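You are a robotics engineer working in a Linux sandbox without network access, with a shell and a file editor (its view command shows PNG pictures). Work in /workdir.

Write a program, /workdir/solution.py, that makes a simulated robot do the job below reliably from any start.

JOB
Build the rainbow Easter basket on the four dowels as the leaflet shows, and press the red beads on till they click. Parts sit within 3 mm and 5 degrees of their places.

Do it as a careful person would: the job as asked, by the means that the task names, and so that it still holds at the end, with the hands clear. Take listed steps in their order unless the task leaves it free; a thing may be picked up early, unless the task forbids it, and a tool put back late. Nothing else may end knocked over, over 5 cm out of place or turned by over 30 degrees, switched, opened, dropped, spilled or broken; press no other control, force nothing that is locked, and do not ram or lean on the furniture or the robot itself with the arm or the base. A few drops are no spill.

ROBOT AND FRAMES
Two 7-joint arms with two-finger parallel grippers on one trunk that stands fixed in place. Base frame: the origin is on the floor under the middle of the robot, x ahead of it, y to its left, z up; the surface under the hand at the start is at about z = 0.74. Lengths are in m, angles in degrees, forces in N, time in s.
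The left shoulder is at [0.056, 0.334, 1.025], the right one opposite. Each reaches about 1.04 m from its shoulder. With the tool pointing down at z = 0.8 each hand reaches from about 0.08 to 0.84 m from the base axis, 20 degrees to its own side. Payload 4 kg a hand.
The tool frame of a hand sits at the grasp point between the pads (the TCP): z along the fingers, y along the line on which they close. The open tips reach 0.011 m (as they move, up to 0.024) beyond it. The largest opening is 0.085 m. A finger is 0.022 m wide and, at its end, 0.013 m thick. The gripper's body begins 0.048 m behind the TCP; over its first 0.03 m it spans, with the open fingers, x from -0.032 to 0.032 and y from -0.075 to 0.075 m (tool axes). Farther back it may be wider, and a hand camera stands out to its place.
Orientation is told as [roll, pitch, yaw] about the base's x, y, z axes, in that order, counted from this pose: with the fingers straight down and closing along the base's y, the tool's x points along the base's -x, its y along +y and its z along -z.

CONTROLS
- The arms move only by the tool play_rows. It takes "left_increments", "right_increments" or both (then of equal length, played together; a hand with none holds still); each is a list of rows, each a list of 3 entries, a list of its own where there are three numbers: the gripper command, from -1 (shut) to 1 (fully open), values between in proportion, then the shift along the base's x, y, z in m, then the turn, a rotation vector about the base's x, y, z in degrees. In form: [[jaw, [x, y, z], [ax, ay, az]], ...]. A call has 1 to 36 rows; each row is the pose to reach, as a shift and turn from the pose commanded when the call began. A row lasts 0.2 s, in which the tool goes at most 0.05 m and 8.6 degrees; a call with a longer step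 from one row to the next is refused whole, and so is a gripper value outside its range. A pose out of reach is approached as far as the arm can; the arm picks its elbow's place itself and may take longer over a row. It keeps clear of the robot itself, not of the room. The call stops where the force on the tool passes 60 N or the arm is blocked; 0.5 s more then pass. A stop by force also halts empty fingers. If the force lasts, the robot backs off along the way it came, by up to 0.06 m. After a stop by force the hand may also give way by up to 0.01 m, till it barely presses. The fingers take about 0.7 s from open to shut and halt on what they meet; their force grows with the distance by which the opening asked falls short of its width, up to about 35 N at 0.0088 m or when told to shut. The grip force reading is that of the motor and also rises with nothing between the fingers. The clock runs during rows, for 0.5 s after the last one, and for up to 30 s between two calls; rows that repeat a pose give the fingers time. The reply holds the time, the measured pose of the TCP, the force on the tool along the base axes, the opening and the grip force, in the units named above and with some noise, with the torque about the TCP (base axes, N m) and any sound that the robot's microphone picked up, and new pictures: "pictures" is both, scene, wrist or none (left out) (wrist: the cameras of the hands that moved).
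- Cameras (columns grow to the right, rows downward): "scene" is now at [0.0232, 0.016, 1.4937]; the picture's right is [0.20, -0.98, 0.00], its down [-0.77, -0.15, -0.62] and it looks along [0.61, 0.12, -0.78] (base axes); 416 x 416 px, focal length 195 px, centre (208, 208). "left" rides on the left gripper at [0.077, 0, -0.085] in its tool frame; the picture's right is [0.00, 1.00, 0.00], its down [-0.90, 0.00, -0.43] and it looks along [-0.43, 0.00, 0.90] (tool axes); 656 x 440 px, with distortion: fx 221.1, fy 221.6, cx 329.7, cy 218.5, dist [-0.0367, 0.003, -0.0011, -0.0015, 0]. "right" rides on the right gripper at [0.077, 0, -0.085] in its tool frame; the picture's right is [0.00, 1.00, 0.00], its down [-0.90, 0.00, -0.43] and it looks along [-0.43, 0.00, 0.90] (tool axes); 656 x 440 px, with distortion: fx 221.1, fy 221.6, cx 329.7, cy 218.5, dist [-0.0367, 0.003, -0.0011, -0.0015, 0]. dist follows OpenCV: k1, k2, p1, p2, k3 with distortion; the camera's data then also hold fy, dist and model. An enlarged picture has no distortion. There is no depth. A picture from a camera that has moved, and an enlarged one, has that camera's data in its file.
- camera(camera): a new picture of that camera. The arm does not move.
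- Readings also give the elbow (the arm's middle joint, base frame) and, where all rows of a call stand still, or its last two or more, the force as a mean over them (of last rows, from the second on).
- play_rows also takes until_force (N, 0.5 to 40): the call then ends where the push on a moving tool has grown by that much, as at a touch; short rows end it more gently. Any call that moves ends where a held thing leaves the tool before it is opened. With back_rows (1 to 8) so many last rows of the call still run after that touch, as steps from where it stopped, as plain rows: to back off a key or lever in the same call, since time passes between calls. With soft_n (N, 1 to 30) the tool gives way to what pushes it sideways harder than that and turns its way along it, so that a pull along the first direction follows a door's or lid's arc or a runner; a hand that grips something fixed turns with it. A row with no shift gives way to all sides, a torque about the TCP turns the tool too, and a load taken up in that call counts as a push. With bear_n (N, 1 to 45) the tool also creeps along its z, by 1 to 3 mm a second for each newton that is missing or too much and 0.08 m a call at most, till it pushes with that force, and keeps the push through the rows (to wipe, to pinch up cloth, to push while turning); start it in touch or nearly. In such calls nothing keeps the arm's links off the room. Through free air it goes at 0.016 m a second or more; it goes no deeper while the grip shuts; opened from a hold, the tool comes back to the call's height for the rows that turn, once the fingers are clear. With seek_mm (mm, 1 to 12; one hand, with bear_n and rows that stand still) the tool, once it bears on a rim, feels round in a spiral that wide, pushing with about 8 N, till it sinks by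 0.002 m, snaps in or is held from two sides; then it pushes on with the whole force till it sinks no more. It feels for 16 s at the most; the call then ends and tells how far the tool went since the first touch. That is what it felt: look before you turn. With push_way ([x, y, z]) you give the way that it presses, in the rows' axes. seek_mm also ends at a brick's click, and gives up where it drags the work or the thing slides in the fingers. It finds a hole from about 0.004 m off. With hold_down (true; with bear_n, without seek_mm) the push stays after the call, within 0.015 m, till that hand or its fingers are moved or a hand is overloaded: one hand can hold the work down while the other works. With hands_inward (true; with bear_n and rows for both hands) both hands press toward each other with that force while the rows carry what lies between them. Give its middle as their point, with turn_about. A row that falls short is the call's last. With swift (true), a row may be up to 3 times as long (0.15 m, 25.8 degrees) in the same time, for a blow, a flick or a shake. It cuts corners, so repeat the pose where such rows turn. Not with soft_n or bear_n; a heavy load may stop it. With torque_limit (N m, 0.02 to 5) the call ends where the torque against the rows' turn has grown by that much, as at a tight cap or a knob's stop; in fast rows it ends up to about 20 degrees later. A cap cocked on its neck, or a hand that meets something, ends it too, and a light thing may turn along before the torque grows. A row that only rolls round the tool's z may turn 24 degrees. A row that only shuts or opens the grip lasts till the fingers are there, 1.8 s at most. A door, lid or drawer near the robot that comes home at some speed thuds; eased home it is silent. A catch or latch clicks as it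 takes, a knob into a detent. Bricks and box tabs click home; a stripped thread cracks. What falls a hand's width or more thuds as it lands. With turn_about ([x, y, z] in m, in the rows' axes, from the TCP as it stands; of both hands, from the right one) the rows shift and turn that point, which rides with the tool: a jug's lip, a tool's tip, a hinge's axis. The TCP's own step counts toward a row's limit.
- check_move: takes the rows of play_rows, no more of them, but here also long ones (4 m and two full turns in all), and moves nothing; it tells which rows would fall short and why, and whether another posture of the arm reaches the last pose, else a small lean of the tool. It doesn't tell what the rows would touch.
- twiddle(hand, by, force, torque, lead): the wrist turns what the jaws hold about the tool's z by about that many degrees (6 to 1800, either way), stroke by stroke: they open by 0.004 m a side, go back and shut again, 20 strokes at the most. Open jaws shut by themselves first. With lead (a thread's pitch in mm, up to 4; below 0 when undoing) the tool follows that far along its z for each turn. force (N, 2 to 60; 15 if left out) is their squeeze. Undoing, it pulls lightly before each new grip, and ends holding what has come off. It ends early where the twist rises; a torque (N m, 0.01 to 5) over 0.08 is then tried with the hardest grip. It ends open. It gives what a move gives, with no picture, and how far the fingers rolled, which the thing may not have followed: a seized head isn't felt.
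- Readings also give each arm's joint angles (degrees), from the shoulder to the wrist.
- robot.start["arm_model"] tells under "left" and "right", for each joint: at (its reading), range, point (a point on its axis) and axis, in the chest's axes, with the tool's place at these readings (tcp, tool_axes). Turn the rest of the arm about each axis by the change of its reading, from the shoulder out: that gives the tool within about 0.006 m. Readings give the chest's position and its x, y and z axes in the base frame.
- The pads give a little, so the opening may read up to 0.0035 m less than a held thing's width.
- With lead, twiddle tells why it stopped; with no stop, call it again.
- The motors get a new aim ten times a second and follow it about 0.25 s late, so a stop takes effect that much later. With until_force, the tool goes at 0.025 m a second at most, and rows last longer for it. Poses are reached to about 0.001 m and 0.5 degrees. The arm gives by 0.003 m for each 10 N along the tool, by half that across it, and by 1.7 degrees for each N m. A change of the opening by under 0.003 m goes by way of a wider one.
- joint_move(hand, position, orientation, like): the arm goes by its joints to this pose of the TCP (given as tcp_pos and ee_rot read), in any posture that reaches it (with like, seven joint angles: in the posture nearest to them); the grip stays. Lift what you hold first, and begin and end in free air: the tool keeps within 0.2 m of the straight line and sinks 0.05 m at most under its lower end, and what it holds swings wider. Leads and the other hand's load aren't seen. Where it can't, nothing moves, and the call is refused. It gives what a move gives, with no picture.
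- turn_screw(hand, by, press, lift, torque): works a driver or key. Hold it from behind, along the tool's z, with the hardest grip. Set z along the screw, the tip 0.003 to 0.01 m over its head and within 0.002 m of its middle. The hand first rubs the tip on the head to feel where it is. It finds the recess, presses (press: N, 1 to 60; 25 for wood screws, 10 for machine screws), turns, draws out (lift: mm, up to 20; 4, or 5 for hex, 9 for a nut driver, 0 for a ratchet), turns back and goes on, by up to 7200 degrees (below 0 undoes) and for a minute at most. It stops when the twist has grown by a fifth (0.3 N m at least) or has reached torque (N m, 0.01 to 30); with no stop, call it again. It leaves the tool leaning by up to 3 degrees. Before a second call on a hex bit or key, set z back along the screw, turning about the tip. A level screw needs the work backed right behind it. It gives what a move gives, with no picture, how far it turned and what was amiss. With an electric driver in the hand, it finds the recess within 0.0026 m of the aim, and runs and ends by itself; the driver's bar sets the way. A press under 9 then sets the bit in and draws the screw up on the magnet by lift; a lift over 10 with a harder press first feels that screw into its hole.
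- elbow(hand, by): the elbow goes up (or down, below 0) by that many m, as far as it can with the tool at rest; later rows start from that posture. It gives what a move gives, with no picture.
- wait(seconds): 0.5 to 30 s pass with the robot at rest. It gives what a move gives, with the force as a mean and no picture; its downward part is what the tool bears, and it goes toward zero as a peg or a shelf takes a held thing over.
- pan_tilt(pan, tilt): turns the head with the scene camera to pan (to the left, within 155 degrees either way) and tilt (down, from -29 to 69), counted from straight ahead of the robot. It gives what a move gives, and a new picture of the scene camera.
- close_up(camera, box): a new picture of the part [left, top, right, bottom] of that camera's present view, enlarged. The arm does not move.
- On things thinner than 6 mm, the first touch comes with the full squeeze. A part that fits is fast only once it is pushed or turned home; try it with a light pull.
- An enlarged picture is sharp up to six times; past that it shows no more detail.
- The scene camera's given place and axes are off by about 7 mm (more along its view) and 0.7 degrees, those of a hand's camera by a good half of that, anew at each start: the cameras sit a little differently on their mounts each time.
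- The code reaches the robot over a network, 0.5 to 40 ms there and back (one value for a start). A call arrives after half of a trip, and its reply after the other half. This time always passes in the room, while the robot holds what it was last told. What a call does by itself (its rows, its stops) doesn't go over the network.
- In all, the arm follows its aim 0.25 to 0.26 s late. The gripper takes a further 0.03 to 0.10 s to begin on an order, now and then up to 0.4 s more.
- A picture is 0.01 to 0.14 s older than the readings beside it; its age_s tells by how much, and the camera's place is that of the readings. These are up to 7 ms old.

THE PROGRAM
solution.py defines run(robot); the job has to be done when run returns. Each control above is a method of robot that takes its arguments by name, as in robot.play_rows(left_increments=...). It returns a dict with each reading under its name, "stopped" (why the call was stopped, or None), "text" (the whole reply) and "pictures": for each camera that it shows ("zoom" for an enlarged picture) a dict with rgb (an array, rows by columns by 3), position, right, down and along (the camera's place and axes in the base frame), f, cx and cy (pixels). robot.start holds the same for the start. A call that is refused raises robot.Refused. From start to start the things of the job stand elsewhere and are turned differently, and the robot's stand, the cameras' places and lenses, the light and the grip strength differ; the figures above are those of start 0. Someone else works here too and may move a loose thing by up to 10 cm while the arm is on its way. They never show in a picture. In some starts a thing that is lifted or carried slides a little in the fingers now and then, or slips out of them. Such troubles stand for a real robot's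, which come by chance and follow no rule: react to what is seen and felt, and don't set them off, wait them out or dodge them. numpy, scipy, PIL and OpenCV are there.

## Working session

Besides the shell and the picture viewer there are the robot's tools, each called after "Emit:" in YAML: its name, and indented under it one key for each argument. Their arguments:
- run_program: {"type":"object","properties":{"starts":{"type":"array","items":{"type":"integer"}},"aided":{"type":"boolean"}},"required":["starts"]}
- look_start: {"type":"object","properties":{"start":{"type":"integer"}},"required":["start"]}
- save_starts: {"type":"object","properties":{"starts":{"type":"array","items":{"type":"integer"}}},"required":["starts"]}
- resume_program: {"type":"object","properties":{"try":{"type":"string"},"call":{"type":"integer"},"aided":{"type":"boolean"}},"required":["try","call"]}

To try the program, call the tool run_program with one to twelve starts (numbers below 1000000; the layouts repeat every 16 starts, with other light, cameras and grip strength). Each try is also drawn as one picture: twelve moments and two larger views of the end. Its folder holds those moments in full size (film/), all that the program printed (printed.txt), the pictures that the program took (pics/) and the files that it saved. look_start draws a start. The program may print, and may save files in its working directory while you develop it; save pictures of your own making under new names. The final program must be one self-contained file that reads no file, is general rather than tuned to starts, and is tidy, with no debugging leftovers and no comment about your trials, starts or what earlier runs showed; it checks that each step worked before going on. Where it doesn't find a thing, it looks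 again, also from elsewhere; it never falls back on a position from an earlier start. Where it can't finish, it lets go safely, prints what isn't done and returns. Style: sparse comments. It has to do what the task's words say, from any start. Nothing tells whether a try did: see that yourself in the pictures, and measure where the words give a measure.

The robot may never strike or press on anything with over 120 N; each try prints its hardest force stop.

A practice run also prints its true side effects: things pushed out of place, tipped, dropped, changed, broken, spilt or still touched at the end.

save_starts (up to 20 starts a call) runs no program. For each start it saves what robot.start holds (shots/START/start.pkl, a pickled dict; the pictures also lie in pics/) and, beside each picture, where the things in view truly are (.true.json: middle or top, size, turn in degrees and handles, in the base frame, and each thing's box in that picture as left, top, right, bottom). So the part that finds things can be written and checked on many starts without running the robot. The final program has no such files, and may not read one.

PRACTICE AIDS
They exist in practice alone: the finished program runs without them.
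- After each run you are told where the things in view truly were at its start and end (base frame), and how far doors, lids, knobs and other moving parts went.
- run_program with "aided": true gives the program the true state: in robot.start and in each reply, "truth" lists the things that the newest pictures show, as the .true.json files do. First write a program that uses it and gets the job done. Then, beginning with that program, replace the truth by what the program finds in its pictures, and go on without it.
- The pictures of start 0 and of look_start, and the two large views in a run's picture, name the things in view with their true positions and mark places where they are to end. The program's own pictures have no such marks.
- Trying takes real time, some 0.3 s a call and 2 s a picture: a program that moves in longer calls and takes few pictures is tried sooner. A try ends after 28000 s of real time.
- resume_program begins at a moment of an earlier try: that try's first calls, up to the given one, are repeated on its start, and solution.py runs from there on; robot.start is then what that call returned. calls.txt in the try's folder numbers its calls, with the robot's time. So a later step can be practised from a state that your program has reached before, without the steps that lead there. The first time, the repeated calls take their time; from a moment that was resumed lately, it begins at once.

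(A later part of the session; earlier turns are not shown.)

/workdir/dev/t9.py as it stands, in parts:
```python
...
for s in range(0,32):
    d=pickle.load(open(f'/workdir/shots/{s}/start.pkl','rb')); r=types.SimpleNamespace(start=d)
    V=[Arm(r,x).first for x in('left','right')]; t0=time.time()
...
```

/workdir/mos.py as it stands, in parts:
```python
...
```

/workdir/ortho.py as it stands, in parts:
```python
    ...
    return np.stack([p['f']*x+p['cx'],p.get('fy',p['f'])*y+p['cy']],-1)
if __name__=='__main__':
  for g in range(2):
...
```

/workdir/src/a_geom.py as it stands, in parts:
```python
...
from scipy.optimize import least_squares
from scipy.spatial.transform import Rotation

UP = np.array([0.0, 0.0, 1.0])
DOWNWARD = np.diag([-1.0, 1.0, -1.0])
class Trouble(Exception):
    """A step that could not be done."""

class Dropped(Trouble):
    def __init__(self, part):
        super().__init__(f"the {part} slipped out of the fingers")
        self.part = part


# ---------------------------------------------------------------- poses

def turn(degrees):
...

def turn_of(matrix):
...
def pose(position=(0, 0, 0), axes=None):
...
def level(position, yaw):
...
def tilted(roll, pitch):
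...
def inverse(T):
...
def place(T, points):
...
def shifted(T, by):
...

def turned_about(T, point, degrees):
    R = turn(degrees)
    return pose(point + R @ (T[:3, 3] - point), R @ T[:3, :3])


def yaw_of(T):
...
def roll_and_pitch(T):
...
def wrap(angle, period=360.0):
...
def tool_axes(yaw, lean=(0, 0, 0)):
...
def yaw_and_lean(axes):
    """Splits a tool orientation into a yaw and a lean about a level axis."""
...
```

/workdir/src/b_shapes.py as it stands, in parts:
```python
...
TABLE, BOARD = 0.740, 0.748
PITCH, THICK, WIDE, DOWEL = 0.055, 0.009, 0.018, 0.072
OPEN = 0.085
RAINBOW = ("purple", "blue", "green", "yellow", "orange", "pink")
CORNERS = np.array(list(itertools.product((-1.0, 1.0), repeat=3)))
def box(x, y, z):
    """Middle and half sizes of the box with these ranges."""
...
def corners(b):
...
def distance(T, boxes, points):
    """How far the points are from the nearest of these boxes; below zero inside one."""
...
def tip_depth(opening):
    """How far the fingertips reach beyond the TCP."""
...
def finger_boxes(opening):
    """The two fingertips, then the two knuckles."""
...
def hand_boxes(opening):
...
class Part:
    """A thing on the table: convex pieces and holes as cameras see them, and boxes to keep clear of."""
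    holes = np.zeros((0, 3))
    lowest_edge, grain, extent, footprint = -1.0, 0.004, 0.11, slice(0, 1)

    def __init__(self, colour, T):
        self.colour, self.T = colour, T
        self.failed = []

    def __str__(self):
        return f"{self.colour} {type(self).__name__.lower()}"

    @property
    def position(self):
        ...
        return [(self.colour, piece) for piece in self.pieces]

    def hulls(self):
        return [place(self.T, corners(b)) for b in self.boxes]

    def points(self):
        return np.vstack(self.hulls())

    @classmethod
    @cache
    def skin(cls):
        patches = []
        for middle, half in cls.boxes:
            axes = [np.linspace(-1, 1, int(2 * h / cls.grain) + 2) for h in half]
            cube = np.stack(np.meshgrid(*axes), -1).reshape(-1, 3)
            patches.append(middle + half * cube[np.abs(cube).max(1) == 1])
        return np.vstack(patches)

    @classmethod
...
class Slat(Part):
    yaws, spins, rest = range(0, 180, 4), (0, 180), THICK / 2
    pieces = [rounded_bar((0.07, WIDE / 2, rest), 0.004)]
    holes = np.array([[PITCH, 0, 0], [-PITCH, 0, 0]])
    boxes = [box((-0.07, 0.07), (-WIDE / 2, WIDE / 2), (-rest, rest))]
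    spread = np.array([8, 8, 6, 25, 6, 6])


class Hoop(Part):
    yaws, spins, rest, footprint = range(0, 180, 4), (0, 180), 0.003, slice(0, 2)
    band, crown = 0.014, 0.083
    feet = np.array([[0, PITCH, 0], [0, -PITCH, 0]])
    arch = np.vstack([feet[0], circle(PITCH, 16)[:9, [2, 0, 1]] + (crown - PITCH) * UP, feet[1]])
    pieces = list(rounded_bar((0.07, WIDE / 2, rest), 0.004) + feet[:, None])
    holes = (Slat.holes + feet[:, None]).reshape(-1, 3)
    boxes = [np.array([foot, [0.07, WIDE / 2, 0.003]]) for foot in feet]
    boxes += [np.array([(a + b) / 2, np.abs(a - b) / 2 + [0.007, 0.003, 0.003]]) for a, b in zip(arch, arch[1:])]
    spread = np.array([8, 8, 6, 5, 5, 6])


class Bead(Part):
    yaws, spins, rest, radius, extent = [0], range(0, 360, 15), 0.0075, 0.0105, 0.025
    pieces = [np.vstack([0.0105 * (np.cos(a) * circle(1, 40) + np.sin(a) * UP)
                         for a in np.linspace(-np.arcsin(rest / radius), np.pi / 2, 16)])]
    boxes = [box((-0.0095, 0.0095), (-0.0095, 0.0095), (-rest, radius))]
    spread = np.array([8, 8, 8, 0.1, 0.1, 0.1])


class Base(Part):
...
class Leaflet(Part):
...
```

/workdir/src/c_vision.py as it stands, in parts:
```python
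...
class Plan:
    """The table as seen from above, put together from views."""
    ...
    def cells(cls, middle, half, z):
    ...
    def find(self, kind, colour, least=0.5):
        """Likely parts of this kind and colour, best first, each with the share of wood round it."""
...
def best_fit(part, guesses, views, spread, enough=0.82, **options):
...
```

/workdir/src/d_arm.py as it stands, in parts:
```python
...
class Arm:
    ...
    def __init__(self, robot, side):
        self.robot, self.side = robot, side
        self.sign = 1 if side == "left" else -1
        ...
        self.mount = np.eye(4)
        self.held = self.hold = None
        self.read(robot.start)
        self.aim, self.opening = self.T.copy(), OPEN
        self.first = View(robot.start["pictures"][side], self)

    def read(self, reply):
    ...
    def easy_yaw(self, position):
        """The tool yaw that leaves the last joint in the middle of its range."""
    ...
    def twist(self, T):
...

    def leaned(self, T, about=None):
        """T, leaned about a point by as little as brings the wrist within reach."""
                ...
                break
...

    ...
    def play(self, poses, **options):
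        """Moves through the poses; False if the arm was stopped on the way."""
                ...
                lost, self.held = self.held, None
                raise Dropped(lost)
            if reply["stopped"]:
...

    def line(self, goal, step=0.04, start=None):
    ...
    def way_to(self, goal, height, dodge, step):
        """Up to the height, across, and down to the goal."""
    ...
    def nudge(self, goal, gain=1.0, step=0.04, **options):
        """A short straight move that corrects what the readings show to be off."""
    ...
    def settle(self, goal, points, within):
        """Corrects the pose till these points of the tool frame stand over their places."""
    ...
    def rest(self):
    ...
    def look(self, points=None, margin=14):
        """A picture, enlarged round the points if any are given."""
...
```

View /workdir/o0.png

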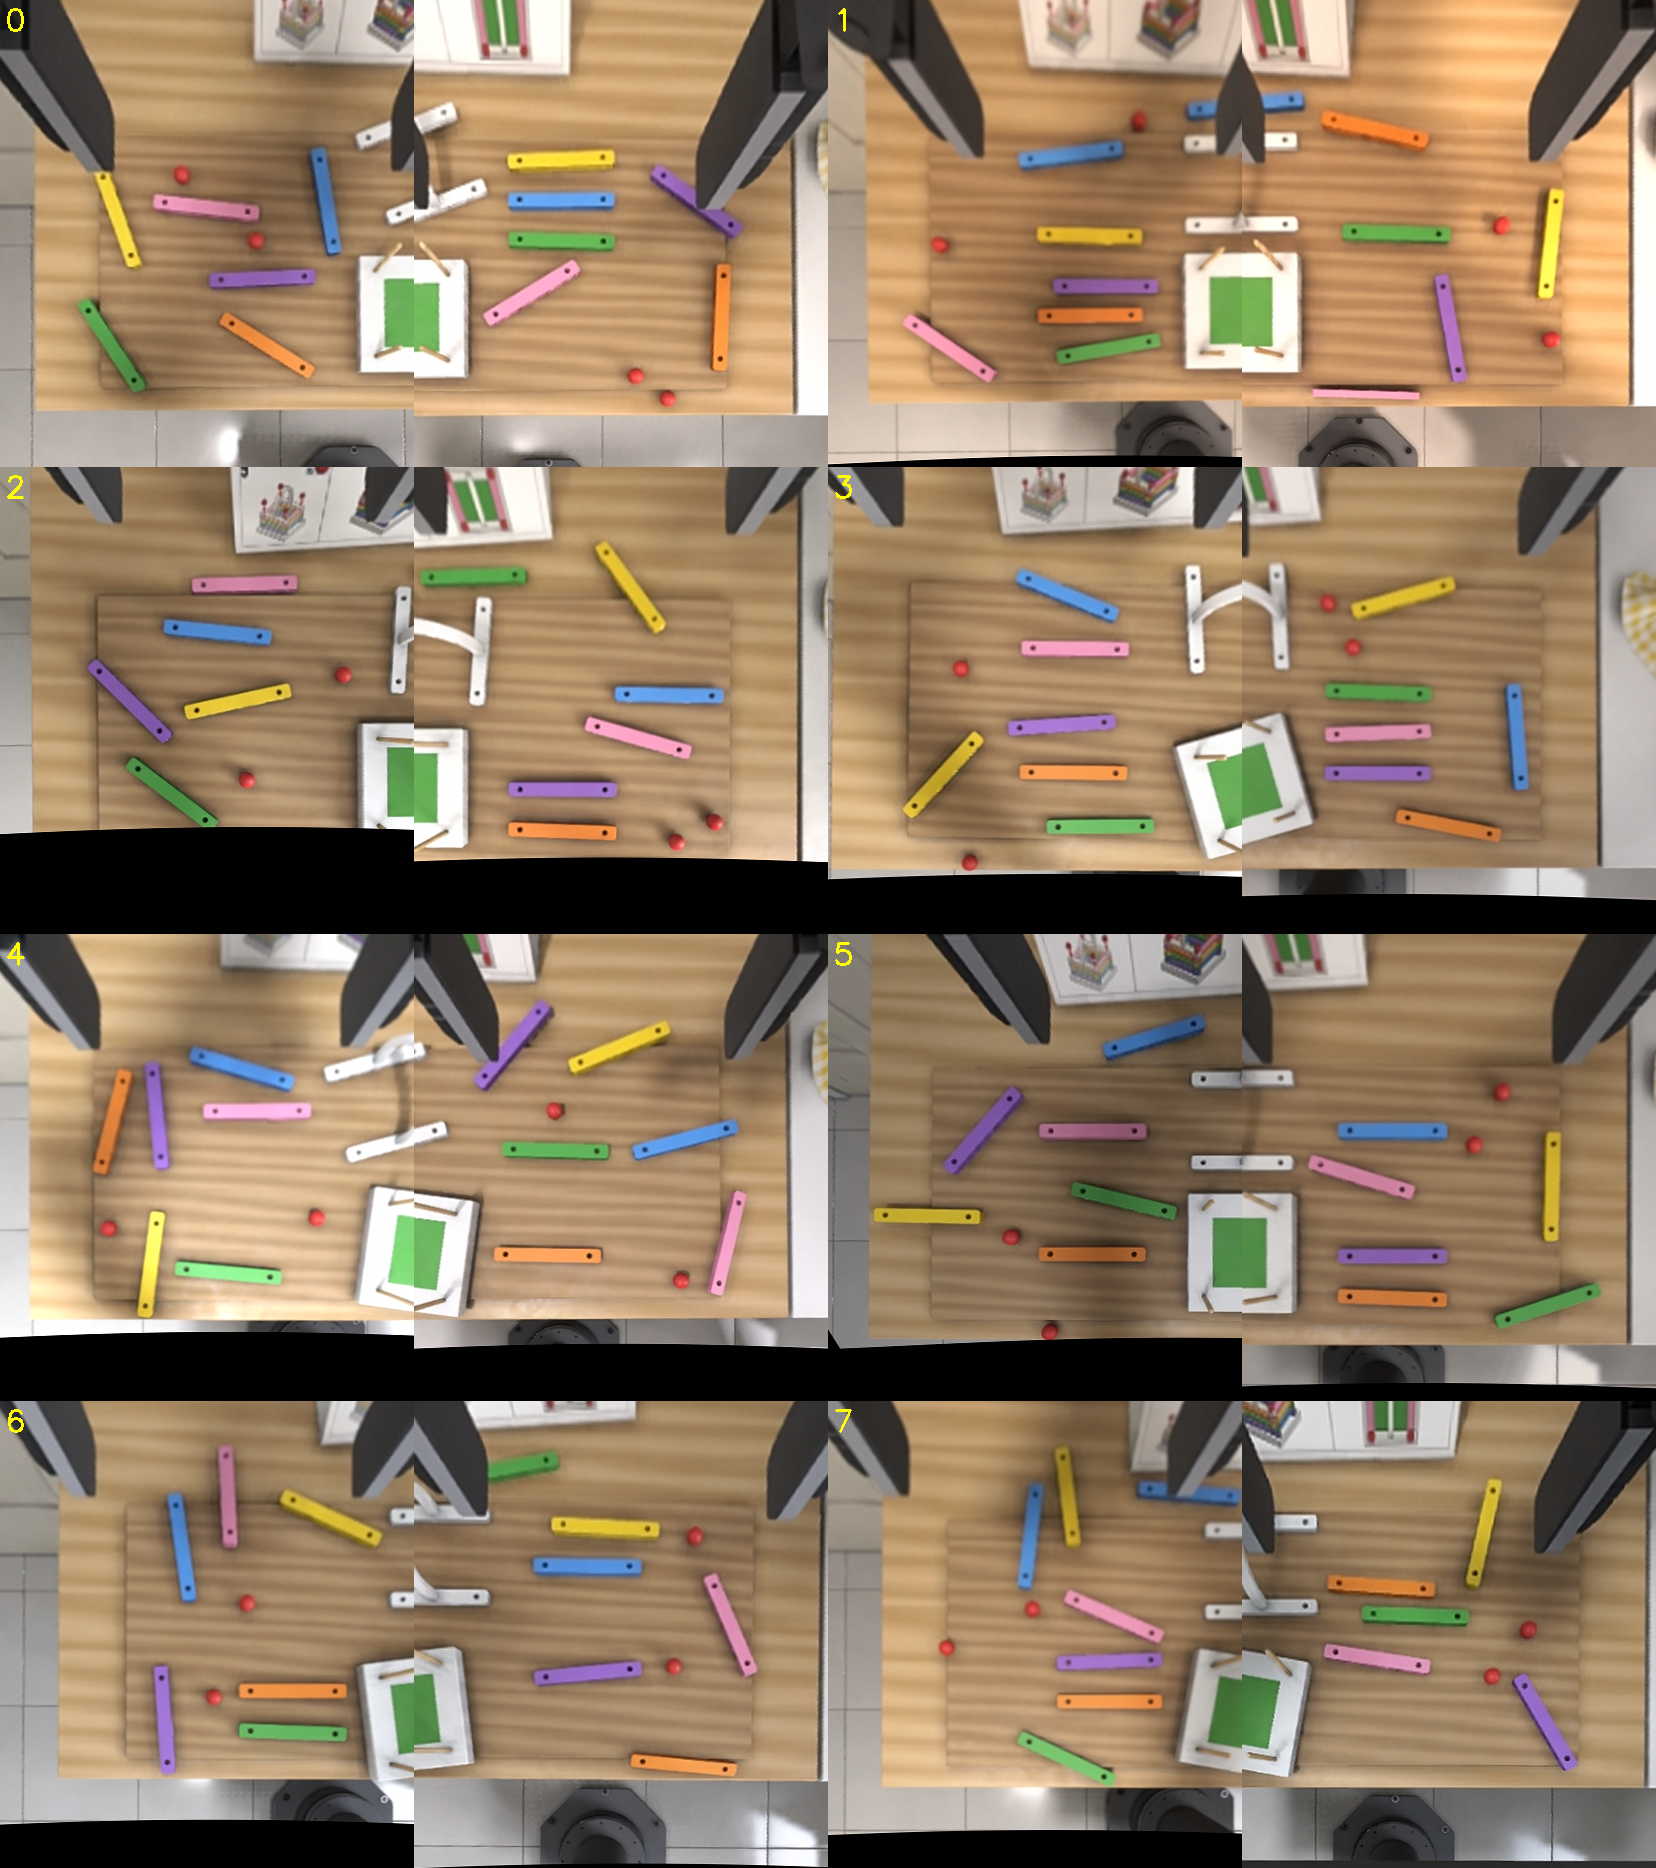

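View /workdir/o1.png

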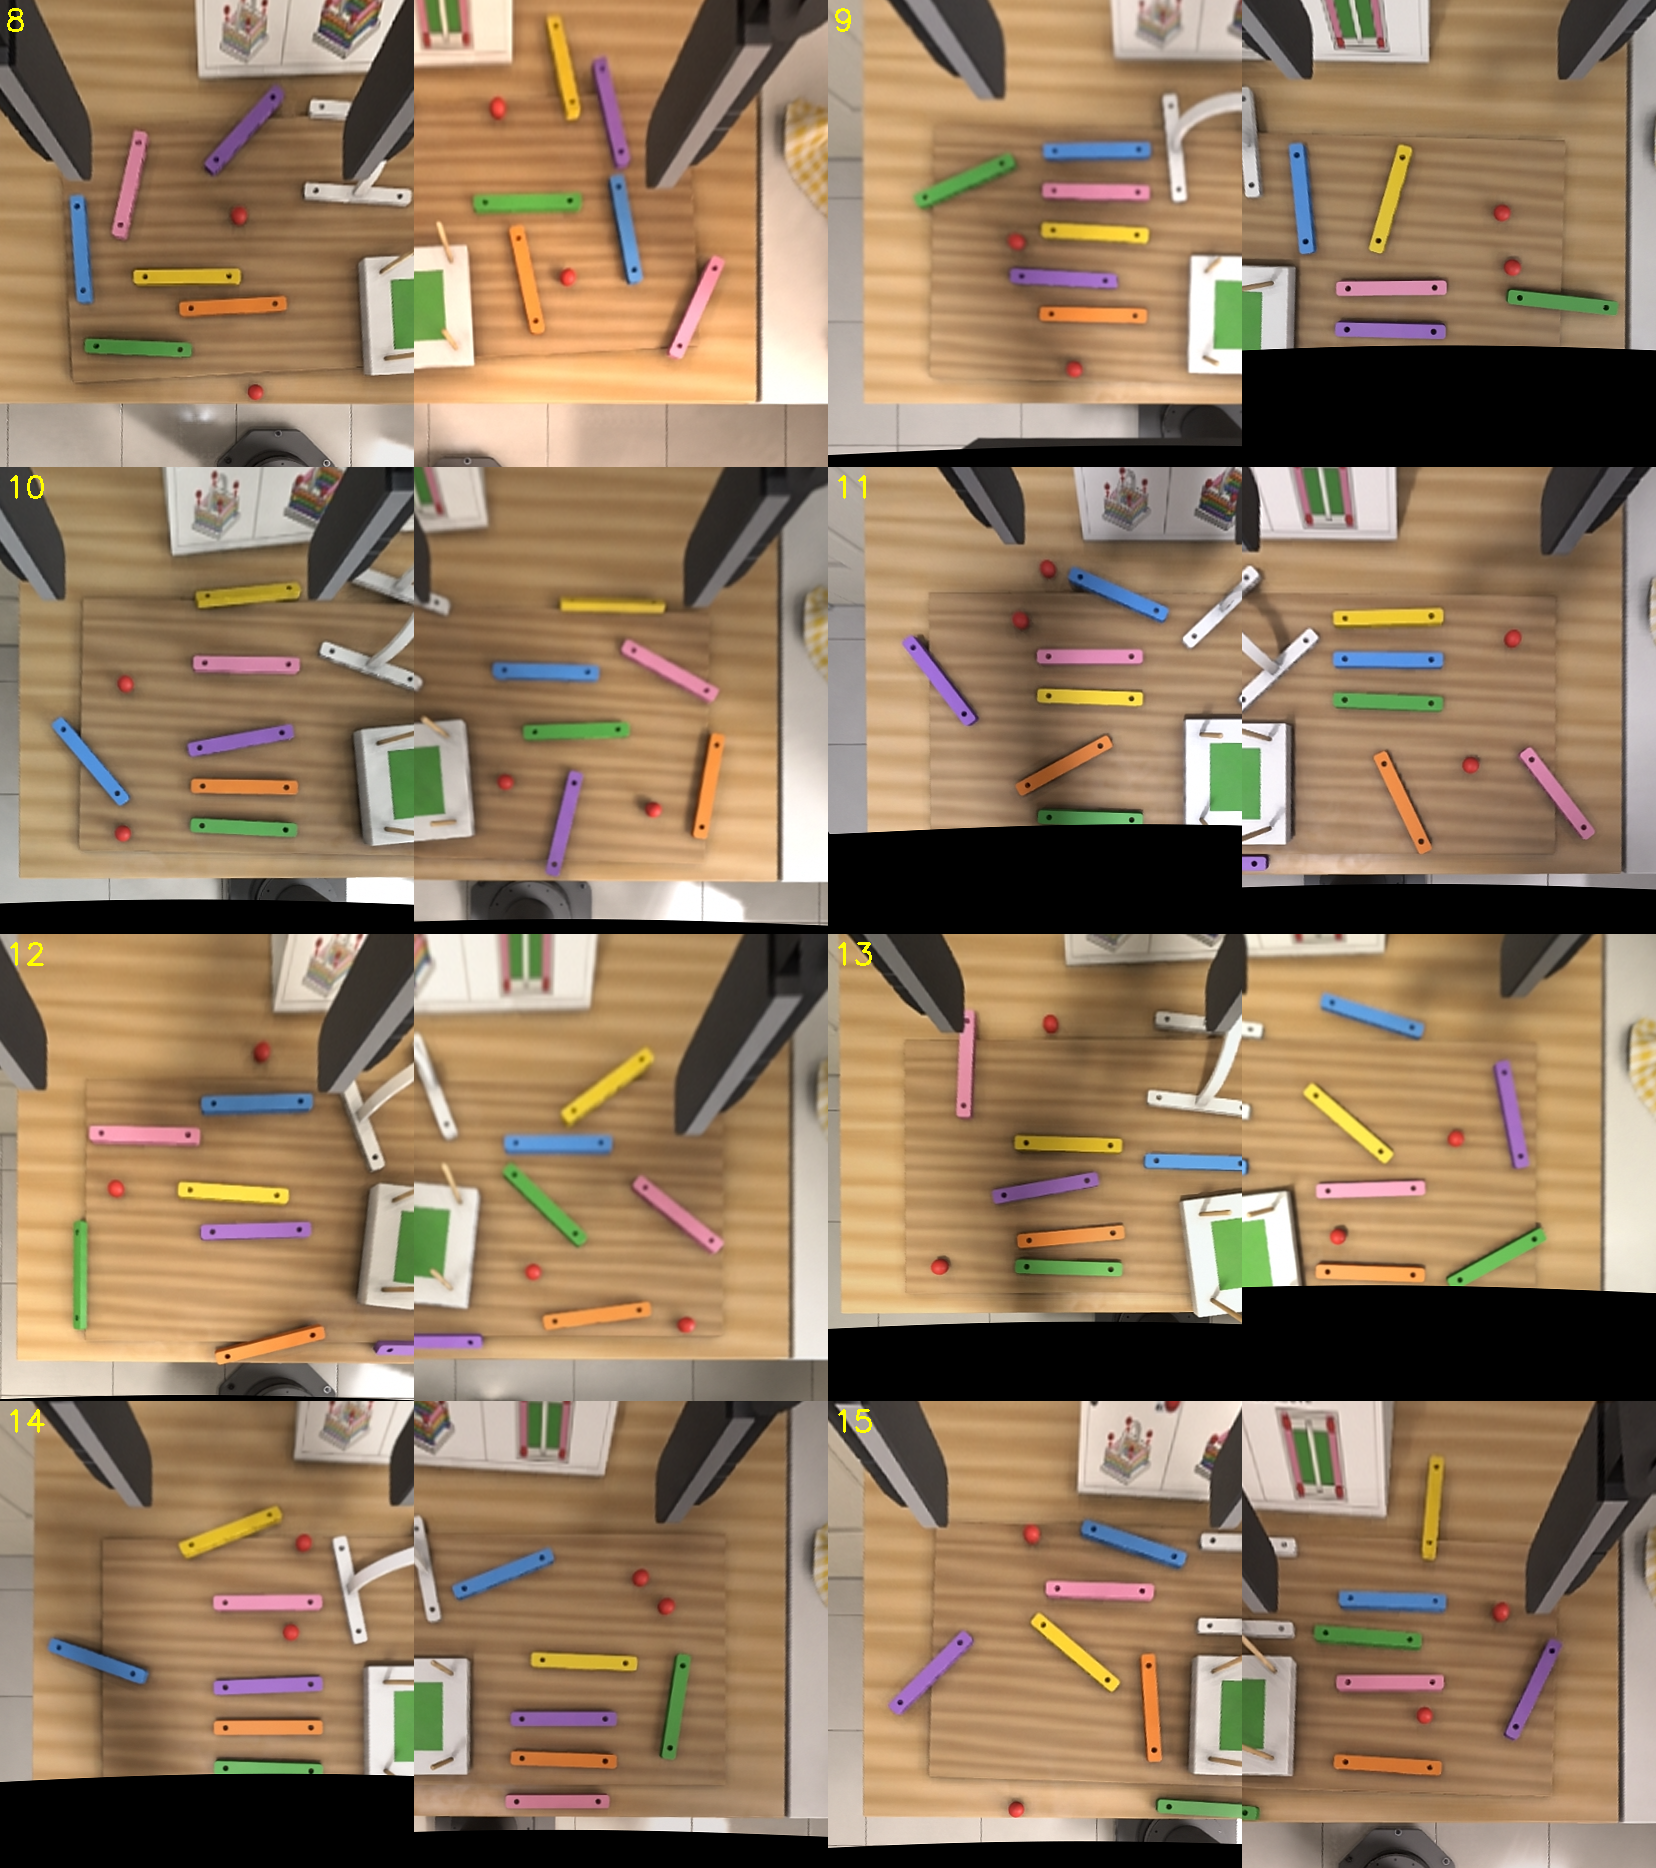

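```bash
cd /workdir; python - <<'E'
import re
p='src/a_geom.py'; s=open(p).read()
s=s.replace("from scipy.spatial.transform import Rotation","from scipy.spatial import cKDTree\nfrom scipy.spatial.transform import Rotation")
s=s.replace('''class Dropped(Trouble):
    def __init__(self, part):
        super().__init__(f"the {part} slipped out of the fingers")
        self.part = part


''','')
s=s.replace('''def turned_about(''','''def backed(T, by):
    return shifted(T, -by * T[:3, 2])


def turned_about(''')
open(p,'w').write(s)
p='src/d_arm.py'; s=open(p).read()
s=s.replace('''                raise Dropped(lost)''','''                raise Trouble(f"the {lost} slipped out of the fingers")''')
s=s.replace('''        self.held = self.hold = None
        self.read''','''        self.held = self.hold = None
        self.parked = False
        self.read''')
s=s.replace('''    def leaned(self''','''    def effort(self, position):
        """The strain of working at a position with the tool upright."""
        return self.strain(pose(position + 0.02 * UP, tool_axes(self.easy_yaw(position))))

    def leaned(self''')
open(p,'w').write(s)

p='src/b_shapes.py'; s=open(p).read()
s=s.replace('''    lowest_edge, grain, extent, footprint = -1.0, 0.004, 0.11, slice(0, 1)
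''','''    lowest_edge, grain, extent, footprint = -1.0, 0.004, 0.11, slice(0, 1)
    grip_yaws, grip_rolls, grip_pitches, grip_offsets = (0, 180), (0,), (0, 6, 12), (0,)
''')
s=s.replace('''    @classmethod
    @cache
    def skin''','''    def resting(self, T):
        """T, laid exactly flat if it is nearly so on the board or the table."""
        roll, pitch = np.abs(roll_and_pitch(T))
        for floor in (BOARD, TABLE):
            if abs(T[2, 3] - floor - self.rest) < 0.003 and roll < self.roll_noise and pitch < 2:
                return level((*T[:2, 3], floor + self.rest), yaw_of(T))
        return T

    @classmethod
    @cache
    def skin''')
s=s.replace('''    spread = np.array([8, 8, 6, 25, 6, 6])
''','''    spread, play, roll_noise = np.array([8, 8, 6, 25, 6, 6]), np.array([6, 0.4, 3, 2, 6, 0.5]), 8
    grip_rolls, grip_pitches, grip_offsets = (0, 5, 10, 14), (0, 6, 12, 20, 30), (0, 0.006, 0.012, 0.025, 0.04, 0.052)
    bites = (-0.0045, 0.0, 0.0035)

    @property
    def handle(self):
        return (level(self.position, yaw_of(self.T)) @ tilted(0, roll_and_pitch(self.T)[1]))[:3, :3]

    def section(self, axes, offset):
        return place(self.T, CORNERS[:4] * [0, WIDE / 2, self.rest] + [offset, 0, 0])
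''')
s=s.replace('''    spread = np.array([8, 8, 6, 5, 5, 6])
''','''    spread, play, roll_noise = np.array([8, 8, 6, 5, 5, 6]), np.array([3, 6, 3, 4, 2, 2]), 2
    grip_rolls, grip_pitches = (0, 4), (0, 6, 12, 20)
    bites = (0.0, 0.002, 0.008)

    @property
    def handle(self):
        return self.T[:3, :3] @ turn(90 * UP)

    def section(self, axes, offset):
        return place(self.T, CORNERS[::2, [0, 2, 1]] * [self.band / 2, 0, 0.003] + self.crown * UP)
''')
s=s.replace('''    spread = np.array([8, 8, 8, 0.1, 0.1, 0.1])
''','''    spread, play, roll_noise = np.array([8, 8, 8, 0.1, 0.1, 0.1]), np.array([4, 4, 2, 0.1, 0.1, 0.1]), 2
    grip_yaws = spins
    bites = (0.002, 0.002, 0.0065)

    @property
    def handle(self):
        return np.eye(3)

    def section(self, axes, offset):
        return self.position + np.outer((1, -1), self.radius * axes[:, 1])
''')
open(p,'w').write(s)
E
cat > src/e_plan.py <<'E'


# ---------------------------------------------------------------- planning

def clearance(T, opening, cloud):
    """How far a hand at T is from these points, and all of it but the fingertips from the board."""
    boxes = hand_boxes(opening)
    lowest = place(T, np.vstack([corners(b) for b in boxes[2:]]))[:, 2].min()
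    return min(lowest - BOARD, distance(T, boxes, cloud).min(initial=1.0))


def tightness(gap):
    return np.inf if gap < 0.002 else 250 * max(0.01 - gap, 0)


def both_ways(values):
    return sorted({*values, *(-value for value in values)})


class Grasp:
    """A way to hold a part. Its bite is how far the fingertips reach past the points of touch."""

    def __init__(self, part, yaw, roll, pitch, offset, room):
        axes = part.handle @ turn(yaw * UP) @ tilted(roll, pitch)[:3, :3] @ DOWNWARD
        section = part.section(axes, offset)
        _, across, deep = ((section - section.mean(0)) @ axes).T
        self.span = np.ptp(across)
        self.opening = self.span + room
        outermost = np.exp(np.outer((1, -1), across) / 0.0007)
        touch = (outermost @ deep / outermost.sum(1)).max()
        T = pose(section.mean(0) - tip_depth(self.span) * axes[:, 2], axes)
        fingers = [place(backed(T, tip_depth(self.opening) - tip_depth(self.span)), corners(b))
                   for b in finger_boxes(self.opening)[:2]]
        floors = [BOARD if section[side * across > 0, 2].max() > BOARD + 0.004 else TABLE for side in (1, -1)]
        sink = min((finger[:, 2].min() - floor - 0.001) / -axes[2, 2] for finger, floor in zip(fingers, floors))
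        sink = min(sink, touch + part.bites[2])
        self.T, self.bite = backed(T, -sink), sink - touch
        self.hold = inverse(self.T) @ part.T
        self.sunk_fingers = np.vstack(fingers) if max(floors) == TABLE else None
        self.askew = np.degrees(np.arcsin(min(abs(self.hold[1, 2]), 1)))
        self.square = self.askew < 7 and abs(offset) < 0.015


class Scene:
    """Where everything is, and how a hand can get at it."""

    def __init__(self, arms):
        self.arms = arms
        self.base = self.leaflet = self.area = None
        self.loose, self.built = [], []

    def things(self, but=None):
        return [thing for thing in (self.base, self.leaflet, *self.loose, *self.built) if thing not in (None, but)]

    def cloud(self, near, but=None, above=0.0, within=0.3):
        points = np.vstack([place(thing.T, thing.skin()) for thing in self.things(but)])
        return points[(np.linalg.norm(points[:, :2] - near[:2], axis=1) < within) & (points[:, 2] > above)]

    def screens(self, but=None):
        """What stands high enough to hide a loose part."""
        return [hull for thing in self.things(but) if thing.points()[:, 2].max() > BOARD + 0.02 for hull in thing.hulls()]

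    def move_base(self, T):
        for part in self.built:
            part.T = T @ inverse(self.base.T) @ part.T
        self.base.T = T

    def inside(self, points):
        """How far the points lie within the area over which the parts were spread, which is about the board."""
        return (self.area[1] - np.abs(points[..., :2] - self.area[0])).min(-1)

    def rise(self, part, seat):
        """How far above its seat a part just meets the tips of the dowels."""
        return DOWEL - seat[2, 3] + part.rest

    def seating(self, arm, part, hold, seat):
        """The cost of the best way for this arm to seat a part so held, and the part's pose there on the base."""
        there = self.base.T @ seat
        cloud = self.cloud(there[:3, 3], part, there[2, 3] - part.rest + 0.003, 0.2)
        options = []
        for spin in part.spins:
            T = there @ level((0, 0, 0), spin) @ inverse(hold)
            strain = max(arm.strain(T), arm.strain(shifted(T, (self.rise(part, seat) + 0.01) * UP)))
            options.append((strain, spin, T))
        best = np.inf, None
        for cost, spin, T in sorted(options, key=lambda option: option[0]):
            if cost < best[0]:
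                cost += tightness(clearance(T, WIDE + 0.012, cloud))
            if cost < best[0]:
                best = cost, seat @ level((0, 0, 0), spin)
        return best

    def grasp(self, part, seat):
        """The best way to take a part: straight to its seat if that can be done, or else to a better place."""
        cloud = self.cloud(part.position, part, part.points()[:, 2].min() + 0.001)
        styles = itertools.product(part.grip_yaws, *map(both_ways, (part.grip_rolls, part.grip_pitches, part.grip_offsets)),
                                   (0.014, 0.009, 0.005))
        styles = [(0.02 * abs(roll) + 0.04 * abs(pitch) + 25 * abs(offset) + 12000 * (0.014 - room) ** 2,
                   yaw, roll, pitch, offset, room) for yaw, roll, pitch, offset, room in styles]
        least, best, seatings = np.inf, None, {}
        for prior, *style in sorted(styles):
            if prior >= least:
                break
            grasp = Grasp(part, *style)
            if grasp.bite < part.bites[0]:
                continue
            prior += 300 * (part.bites[2] - grasp.bite) + 0.03 * min(grasp.askew, 90 - grasp.askew)
            if grasp.sunk_fingers is not None:
                prior += 150 * max(self.inside(grasp.sunk_fingers).max() - self.inside(part.position) + 0.005, 0)
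            for arm in self.arms:
                cost = prior + arm.strain(grasp.T) + self.misgiving(arm, part, grasp.T)
                if cost < least:
                    cost += tightness(min(clearance(backed(grasp.T, by), grasp.opening, cloud) for by in (0, 0.03)))
                if cost >= least:
                    continue
                key = arm, *np.round(grasp.hold[:3, 2:], 3).flat
                if key not in seatings:
                    fit_to_seat = grasp.square and grasp.bite >= part.bites[1]
                    seatings[key] = self.seating(arm, part, grasp.hold, seat)[0] if fit_to_seat else np.inf
                cost += min(seatings[key], 5)
                if cost < least:
                    least, best = cost, (arm, grasp, seatings[key] < 5)
        if best is None:
            raise Trouble(f"no hand can get at the {part}")
        return best

    def misgiving(self, arm, part, T):
        """A cost for being like a grasp that has failed."""
        return sum(3 * np.exp(-(np.linalg.norm(turn_of(T[:3, :3] @ failed[:3, :3].T)) / 25) ** 2
                              - (np.linalg.norm(T[:3, 3] - failed[:3, 3]) / 0.03) ** 2)
                   for by, failed in part.failed if by is arm)

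    def free_spot(self, arm, seat):
        """A tool pose that lays the held part on a free piece of the board, from where it can be seated."""
        part = arm.held
        back = -arm.hold[2, :3]
        slant = np.clip(np.degrees(np.arctan2(back[1], back[2])), -50, 50) if isinstance(part, Slat) else 0
        grip = tilted(slant, 0) @ inverse(arm.hold)
        grip = shifted(grip, -arm.points(grip)[:, 2].min() * UP)
        cloud = self.cloud(self.base.position, part, within=1.0)
        taken = cKDTree(cloud[:, :2])
        spots = Plan.cells(*self.area, BOARD)[::8, ::8].reshape(-1, 3)
        there = (self.base.T @ seat)[:3, 3]
        onward = np.min([[other.effort(spot) + other.effort(there) for spot in spots] for other in self.arms], axis=0)
        onward += 2 * np.linalg.norm(spots - there, axis=1)
        options = []
        for yaw in range(0, 360, 15):
            outline = spots[:, None] + place(level((0, 0, 0), yaw), part.skin()[::max(len(part.skin()) // 25, 1)])
            gap = taken.query(outline[..., :2], distance_upper_bound=0.04)[0].min(1)
            costs = onward + 150 * np.maximum(0.035 - gap, 0) + 80 * np.maximum(0.07 - self.inside(outline).min(1), 0)
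            options += [(cost, yaw, *spot) for cost, spot in zip(costs[gap > 0.008], spots[gap > 0.008])]
        least, best = np.inf, None
        for cost, yaw, *spot in sorted(options):
            if cost >= least:
                break
            T = level(spot, yaw) @ grip
            cost += arm.strain(T)
            if cost < least:
                cost += tightness(clearance(T, WIDE + 0.012, cloud) - 0.004)
            if cost < least:
                least, best = cost, T
        if best is None:
            raise Trouble(f"no room to lay the {part} down")
        return best
E
cat > src/f_job.py <<'E'


# ---------------------------------------------------------------- the job

def leaflet_steps():
    """Kind, colour and seats on the base, step by step."""
    for layer, colour in enumerate(RAINBOW):
        middle = level((0, 0, (layer + 0.5) * THICK), 0 if layer % 2 else 90)
        yield Slat, colour, [middle @ pose((0, side * PITCH, 0)) for side in (1, -1)]
    yield Hoop, "white", [level((0, 0, len(RAINBOW) * THICK + Hoop.rest), 90)]
    yield Bead, "red", [pose(dowel + (DOWEL - 0.0015) * UP) for dowel in Base.dowels]


class Builder:
    # Wrist twist, the base's place in the tool frame, and lean.
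    BASE_VIEWS = ((-100, (0.03, 0.06, 0.15), (0, 0)), (-50, (0.04, -0.07, 0.17), (22, 0)), (0, (0.03, 0, 0.15), (0, -22)),
                  (50, (0.04, 0.07, 0.17), (-22, 0)), (100, (0.03, -0.06, 0.15), (0, 0)))
    # Ahead of the base and to each arm's side of it.
    SURVEY_SPOTS = (((0.22, 0.25), (0, 0.25)), ((0.25, 0.04), (0.1, 0.4), (-0.04, 0.12)))
    FLAT = np.array([8, 8, 0.01, 0.01, 0.01, 5])

    def __init__(self, robot):
        self.arms = [Arm(robot, side) for side in ("left", "right")]
        self.scene = Scene(self.arms)
        self.to_do = list(leaflet_steps())

    # ---- moving

    def go(self, arm, goal):
        """Brings a hand to a pose in free air, with the other out of its way; False if it fell short."""
        for other in self.arms:
            if other is not arm:
                self.park(other)
        arm.parked = False
        return self.travel(arm, goal)

    def park(self, arm):
        if not arm.parked:
            spot = arm.shoulder + turn(45 * arm.sign * UP) @ [0.42, 0, 0]
            self.travel(arm, pose(spot, tool_axes(arm.easy_yaw(spot) - 90 * arm.sign)))
            arm.parked = True

    def travel(self, arm, goal):
        scene = self.scene
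        cloud = scene.cloud(goal[:3, 3], arm.held, BOARD + 0.03, 2.0) if scene.base else np.zeros((0, 3))
        sheet = place(scene.leaflet.T, Leaflet.skin()) if scene.leaflet else np.zeros((0, 3))

        def gap(T, points):
            held = distance(T @ arm.hold, arm.held.boxes, points).min(initial=1.0) if arm.held else 1.0
            return min(clearance(T, max(arm.opening, arm.width), points), held)

        def dodge(T):
            for _ in range(15):
                if gap(T, sheet) > 0.015:
                    break
                T = shifted(T, -0.008 * scene.leaflet.T[:3, 0])
            return T

        hang = max(T[2, 3] - arm.points(T)[:, 2].min() for T in (arm.aim, goal))
        for height in BOARD + Base.rest + DOWEL + hang + np.array([0.02, 0.055, 0.095]):
            up, across, down = arm.way_to(goal, height, dodge, 0.03 if arm.held else 0.04)
            if min(gap(T, cloud) for T in across) > 0.012:
                break
        arrived = arm.play(up + up[-1:] + across + (across[-1:] + down if down else []))
        if arrived and 0.003 < np.linalg.norm(arm.position - goal[:3, 3]) < 0.03:
            arm.nudge(goal)
        return np.linalg.norm(arm.position - goal[:3, 3]) < 0.005

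    def reach(self, arm, goal):
        if not self.go(arm, goal):
            raise Trouble(f"the {arm.side} hand could not get to {np.round(goal[:3, 3], 2)}")

    def view(self, arm, point, offset, yaw, lean=(0, 0, 0), zoom=None):
        """A picture with the point at this offset in the tool frame, or from farther off if need be."""
        axes = tool_axes(yaw, lean)
        cloud = self.scene.cloud(point, arm.held, within=0.5) if self.scene.base else np.zeros((0, 3))
        for extra in np.arange(0, 0.15, 0.02):
            T = arm.leaned(backed(pose(point - axes @ offset, axes), extra), point)
            held = distance(T @ arm.hold, arm.held.boxes, cloud).min(initial=1.0) if arm.held else 1.0
            if min(clearance(T, max(arm.opening, arm.width), cloud), held) > 0.015:
                break
        self.go(arm, T)
        arm.rest()
        return arm.look(zoom)

    # ---- looking

    def find_base(self, arm, views):
        """Finds the base in the views, or else in new ones, and measures it from above."""
        scene = self.scene
        held = [] if arm.held is None else [arm.held]
        ahead = scene.base.position if scene.base else np.array([0.45, 0, BOARD])
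        for side in (0, 0.2, -0.2, None):
            plan = Plan(views, (0.55, 0), (0.5, 0.7), BOARD + Base.rest, [h for part in held for h in part.hulls()])
            for found in plan.find(Base, "green", 0.4)[:2]:
                if scene.base is None:
                    scene.base = found
                scene.move_base(found.T @ level((0, 0, 0), 90 * round((yaw_of(scene.base.T) - yaw_of(found.T)) / 90)))
                view = self.view(arm, found.position, np.array([0.06, 0, 0.17]), arm.easy_yaw(found.position))
                if self.track_base(view, 0.015) and self.track_base(view, 0.004):
                    return
            if side is not None:
                spot = ahead + [0, side, 0]
                views = [self.view(arm, spot, np.array([0.04, 0, 0.27]), arm.easy_yaw(spot))]
        raise Trouble("the base is not to be seen")

    def track_base(self, view, reach=0.004):
        scene = self.scene
        hidden = scene.base.hulls()[2:] + [hull for part in [*scene.built, view.arm.held] if part for hull in part.hulls()]
        T, quality = fit(scene.base, scene.base.T, [view], self.FLAT, reach, hidden)
        if quality > 0.5:
            scene.move_base(level((*T[:2, 3], scene.base.position[2]), yaw_of(T)))
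        return quality > 0.5

    def calibrate(self, arm):
        """Finds how the hand's camera sits on its mount, by looking at the base from all sides."""
        base = self.scene.base
        for _ in range(3):
            easy = arm.easy_yaw(base.position)
            views = [self.view(arm, base.position, np.array(offset), easy + arm.sign * twist,
                               turn((easy - 180) * UP) @ [*lean, 0]) for twist, offset, lean in self.BASE_VIEWS]
            T, quality = fit(base, base.T, views, np.array([10, 10, 0.5, 0.3, 0.3, 5]), 0.012, arm=arm)
            if quality > 0.84:
                base.T = level(T[:3, 3], yaw_of(T))
                return
            arm.mount = np.eye(4)
            self.find_base(arm, views[-1:])
        raise Trouble(f"the pictures of the {arm.side} hand do not agree")

    def survey(self, thorough=False):
        """Finds the leaflet and the parts that are still loose."""
        scene, views = self.scene, []
        for spots in self.SURVEY_SPOTS:
            for arm in sorted(self.arms, key=lambda arm: arm.parked):
                arm.opening = OPEN
                views += [self.view(arm, scene.base.position + [ahead, arm.sign * side, 0], np.array([0.04, 0, 0.22]), 180)
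                          for ahead, side in spots]
            middle = scene.base.position[:2]
            for leaflet in Plan(views, middle + [0.4, 0], (0.2, 0.5), TABLE).find(Leaflet, "white", 0.3)[:1]:
                scene.leaflet = Leaflet("white", leaflet.T @ tilted(0, Leaflet.lean))
            known, scene.loose = scene.loose, []
            plan = Plan(views, middle + [0.13, 0], (0.36, 0.62), hidden=scene.screens())
            for kind, colour, seats in self.to_do:
                scene.loose += [part for part in plan.find(kind, colour) if part.setting > 0.3][:len(seats)]
            for part, old in itertools.product(scene.loose, known):
                if part.colour == old.colour and np.linalg.norm(part.position - old.position) < 0.02:
                    part.failed = old.failed
            if len(scene.loose) == sum(len(seats) for *_, seats in self.to_do) and not thorough:
                break
        if scene.area is None and scene.loose:
            spread = np.array([part.position for part in scene.loose])
            scene.area = box(*zip(spread.min(0), spread.max(0)))[:, :2]

    def inspect(self, arm, part, yaw):
        """Measures a loose part from two sides."""
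        arm.opening = OPEN
        height = 0.17 if isinstance(part, Hoop) else 0.125
        zoom = (part.points()[:, None] + 0.012 * CORNERS).reshape(-1, 3)
        views = [self.view(arm, part.position, np.array([0.05, side, height]), yaw, zoom=zoom) for side in (0.07, -0.02)]
        guesses = [part.T]
        if isinstance(part, Slat):
            flat = level((*part.position[:2], BOARD + 0.002), yaw_of(part.T))
            guesses += [flat @ tilted(roll, 0) for roll in (35, -35, 80, -80)]
        T, quality = best_fit(part, guesses, views, part.spread, reach=0.01, hidden=self.scene.screens(part))
        if quality < 0.6:
            raise Trouble(f"the {part} is not where it was seen")
        part.T = part.resting(T)

    def check_hold(self, arm, view):
        """Measures how the part lies in the fingers."""
        part = arm.held
        T, quality = fit(part, part.T, [view], part.play, 0.006)
        if quality < 0.5:
            raise Trouble(f"the {part} does not lie in the fingers as it should")
        part.T, arm.hold = T, inverse(arm.T) @ T

    # ---- handling

    def pick(self, arm, part, grasp):
        """Takes the part; True if the fingers have a good bite on it."""
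        part.failed.append((arm, grasp.T))
        arm.opening = grasp.opening
        self.reach(arm, backed(grasp.T, 0.045))
        arm.rest()
        T, quality = fit(part, part.T, [arm.look(part.points())], self.FLAT, 0.005, self.scene.screens(part))
        if quality < 0.45:
            raise Trouble(f"the {part} has moved")
        part.T, goal = T, T @ inverse(grasp.hold)
        above = max(grasp.bite, 0) + (0.014 if isinstance(part, Bead) else 0.01)
        arm.settle(backed(goal, above), [[0, 0, 0.024]], 0.0008)
        arm.nudge(goal, 0, 0.0015, until_force=3)
        short = (goal[:3, 3] - arm.position) @ goal[:3, 2]
        if grasp.bite - short < part.bites[0] - 0.001:
            raise Trouble(f"the fingers met something beside the {part}")
        arm.grip(0)
        if abs(arm.width - grasp.span) > 0.004:
            raise Trouble(f"the fingers missed the {part}")
        arm.held, arm.hold = part, shifted(grasp.hold, short * UP)
        arm.play(arm.line(shifted(arm.aim, 0.012 * UP), 0.004))
        arm.back(0.03 * UP)
        part.failed = []
        return grasp.bite - short >= part.bites[1] - 0.001

    def let_go(self, arm, way):
        arm.held = None
        arm.grip(arm.width + 0.011)
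        arm.play(arm.line(shifted(arm.aim, way), 0.015))

    def lay_down(self, arm, seat):
        part, goal = arm.held, self.scene.free_spot(arm, seat)
        self.reach(arm, shifted(goal, 0.015 * UP))
        arm.nudge(shifted(goal, -0.012 * UP), 0, 0.0015, until_force=2.5)
        arm.back((0.0005 + 0.005 * abs(goal[2, 1])) * UP)
        self.let_go(arm, -0.04 * goal[:3, 2])
        part.T = level((*part.position[:2], BOARD + part.rest), yaw_of(part.T))

    def line_up(self, arm, seat):
        """Holds the part just over its dowels. Returns its seat, spun as suits the arm, or None if it can't."""
        scene, part = self.scene, arm.held
        rise = scene.rise(part, seat)
        for _ in range(4):
            spun = scene.seating(arm, part, arm.hold, seat)[1]
            if spun is None:
                return None
            over = shifted(scene.base.T @ spun, (rise + 0.01) * UP)
            if np.linalg.norm(part.position - over[:3, 3]) < 0.015:
                arm.nudge(over @ inverse(arm.hold))
            else:
                self.reach(arm, over @ inverse(arm.hold))
            arm.rest()
            view = arm.look(np.vstack([part.points(), scene.base.hulls()[1]]))
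            self.check_hold(arm, view if len(part.holes) else arm.look(part.points()))
            if not self.track_base(view):
                self.find_base(arm, [arm.look()])
                continue
            over = shifted(scene.base.T @ spun, (rise + 0.01) * UP)
            if np.abs(place(over, part.skin()) - place(part.T, part.skin())).max() < 0.004:
                holes = place(arm.hold, part.holes if len(part.holes) else [[0, 0, -part.rest]])
                arm.settle(shifted(over, -0.007 * UP) @ inverse(arm.hold), holes, 0.0005)
                return spun
        return None

    def sink(self, arm, z, step, force):
        """Lowers the held part to a height or till it meets something, and tells how far above that it ended."""
        arm.play(arm.line(shifted(arm.aim, (z - arm.held.position[2]) * UP), step), until_force=force)
        return arm.held.position[2] - z

    def thread(self, arm, spun):
        """Slides a slat or the hoop down its dowels."""
        part, z = arm.held, (self.scene.base.T @ spun)[2, 3]
        if self.sink(arm, z + self.scene.rise(part, spun) - 0.009, 0.001, 2.5) > 0.002:
            return False
        before = part.T
        self.check_hold(arm, arm.look(part.points()))
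        if np.abs(place(part.T, part.holes) - place(before, part.holes)).max() > 0.004:
            return False
        for force in (4, 6):
            if part.position[2] - z > 0.006:
                self.sink(arm, z + 0.004, 0.005, force)
        return self.sink(arm, z - 0.001, 0.001, 3) < 0.004

    def press(self, arm, spun):
        """Presses a bead on till it clicks."""
        z = (self.scene.base.T @ spun)[2, 3]
        self.sink(arm, z - 0.004, 0.0008, 10)
        return "snap" in arm.text

    def seat(self, arm, seat):
        """Puts the held part on its seat and lets go; False if it is still in the hand."""
        part = arm.held
        for _ in range(3):
            spun = self.line_up(arm, seat)
            if spun is None:
                return False
            rise = self.scene.rise(part, seat)
            if self.press(arm, spun) if isinstance(part, Bead) else self.thread(arm, spun):
                self.let_go(arm, (rise + 0.02) * UP)
                part.T = self.scene.base.T @ spun
                return True
            clear = (self.scene.base.T @ spun)[2, 3] + rise + 0.01
            arm.play(arm.line(shifted(arm.aim, (clear - part.position[2]) * UP), 0.008))
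        return False

    def check_seated(self, arm, part):
        arm.rest()
        dowels = [] if isinstance(part, Bead) else self.scene.base.hulls()[2:]
        T, quality = fit(part, part.T, [arm.look(part.points())], np.array([2, 2, 3, 1, 2, 1]), 0.004, dowels)
        if quality < 0.4 or np.abs(place(T, part.skin()) - place(part.T, part.skin())).max() > 0.005:
            raise Trouble(f"the {part} is not on its seat")

    def fetch(self, colour, seats):
        """One go at the next part of a step; True once it is on its seat."""
        scene = self.scene
        parts = [part for part in scene.loose if part.colour == colour]
        if not parts:
            raise Trouble(f"no {colour} part is to be seen")
        side = min(self.arms, key=lambda arm: arm.parked).sign
        part = max(parts, key=lambda part: side * part.position[1])
        seat = seats[0]
        arm, grasp, _ = scene.grasp(part, seat)
        self.inspect(arm, part, yaw_and_lean(grasp.T[:3, :3])[0])
        arm, grasp, direct = scene.grasp(part, seat)
        if self.pick(arm, part, grasp) and direct and self.seat(arm, seat):
            self.check_seated(arm, part)
            scene.loose.remove(part)
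            scene.built.append(part)
            del seats[0]
        else:
            self.lay_down(arm, seat)

    def recover(self, seat):
        """Empties the hands."""
        for arm in self.arms:
            if arm.held:
                self.lay_down(arm, seat)
            elif not arm.parked and arm.opening < OPEN:
                self.let_go(arm, -0.04 * arm.T[:3, 2])

    def build(self):
        self.find_base(self.arms[0], [arm.first for arm in self.arms])
        for arm in self.arms:
            self.calibrate(arm)
        self.survey()
        while self.to_do:
            kind, colour, seats = self.to_do[0]
            side = min(self.arms, key=lambda arm: arm.parked).sign
            seats.sort(key=lambda seat: -side * (self.scene.base.T @ seat)[1, 3])
            count = len(seats)
            for attempt in range(8):
                try:
                    self.fetch(colour, seats)
                except Trouble as trouble:
                    print(f"Trying again: {trouble}.")
                    self.recover(seats[0])
                    self.survey(thorough=attempt > 1)
                if len(seats) < count:
                    break
            else:
                raise Trouble(f"the {colour} {kind.__name__.lower()} could not be fitted")
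            if not seats:
                del self.to_do[0]


def run(robot):
    builder = Builder(robot)
    try:
        builder.build()
    except Trouble as trouble:
        left = ", ".join(f"{len(seats)} {colour} {kind.__name__.lower()}" for kind, colour, seats in builder.to_do)
        print(f"Stopped: {trouble}. Not fitted: {left}.")
    for arm in builder.arms:
        builder.park(arm)
E
cat > dev/t10.py <<'E'
from lib import *
import json
def world(s):
    d=pickle.load(open(f'/workdir/shots/{s}/start.pkl','rb')); r=types.SimpleNamespace(start=d)
    arms=[Arm(r,x) for x in('left','right')]; sc=Scene(arms)
    th={}
    for c in('scene','left','right'):
        for t in json.load(open(f'/workdir/shots/{s}/pics/000_{c}.true.json'))['things']: th[tuple(t['centre'])]=t
    for t in th.values():
        c=np.array(t['centre']); n=t['name']
        if 'base' in n: sc.base=Base('green',level((*c[:2],.767),wrap(t['yaw'],90)))
        elif 'hoop' in n: sc.loose.append(Hoop('white',level((*c[:2],c[2]-.0415),t['yaw'])))
        elif 'bead' in n: sc.loose.append(Bead('red',level((*c[:2],c[2]-.0015),0)))
        elif 'slat' in n:
            T=level((*c[:2],c[2]+.0005),t['yaw']); p=Slat('purple',T); p.tilt=t['tilt']; sc.loose.append(p)
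    sp=np.array([p.position for p in sc.loose]); sc.area=box(*zip(sp.min(0),sp.max(0)))[:,:2]
    for p in sc.loose:
        if getattr(p,'tilt',0)>8:
            o=[p.T@tilted(k*p.tilt,0) for k in(1,-1)]; p.T=min(o,key=lambda T:sc.inside(T[:3,3]+.01*T[:3,2]))
        else: p.T=p.resting(p.T)
    V=[a.first for a in arms]
    l=Plan(V,sc.base.position[:2]+[.4,0],(.2,.5),TABLE).find(Leaflet,'white',.3)
    if l: sc.leaflet=Leaflet('white',l[0].T@tilted(0,23))
    return sc
if __name__=='__main__':
  for s in map(int,sys.argv[1:]):
    sc=world(s); steps=list(leaflet_steps()); print('start',s,sc.base.position,sc.leaflet and sc.leaflet.position,len(sc.loose))
    for p in sc.loose:
        seats=steps[6][2] if isinstance(p,Hoop) else steps[7][2] if isinstance(p,Bead) else steps[0][2]
        seat=min(seats,key=lambda T:abs((sc.base.T@T)[1,3]-p.position[1])); t0=time.time()
        try: a,g,d=sc.grasp(p,seat)
        except Trouble as e: print('   !!',e,p.position); continue
        ln=yaw_and_lean(g.T[:3,:3])[1]; dt=time.time()-t0
        if not d or np.linalg.norm(ln)>1 or dt>2 or p.position[2]<.75:
            print('  ',type(p).__name__,p.position,getattr(p,'tilt',''),a.side,'direct' if d else 'RELAY','lean',ln[:2].round(),'off',round(g.hold[0,3],3),'bite',round(g.bite*1e3,1),'room',round((g.opening-g.span)*1e3),'tw',round(a.twist(g.T)),'clr',round(1e3*clearance(g.T,g.opening,sc.cloud(p.position,p))),'t',round(dt,1))
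E
cd dev; (python t10.py 0 1 2 3 4 5 6 7 > a.txt 2>&1 &  python t10.py 8 9 10 11 12 13 14 15 > b.txt 2>&1; wait); cat a.txt b.txt
```

```text
Still running in the background as job /tmp/bash_jobs.1000/ad51eb7d5369 (pid 2777).
```

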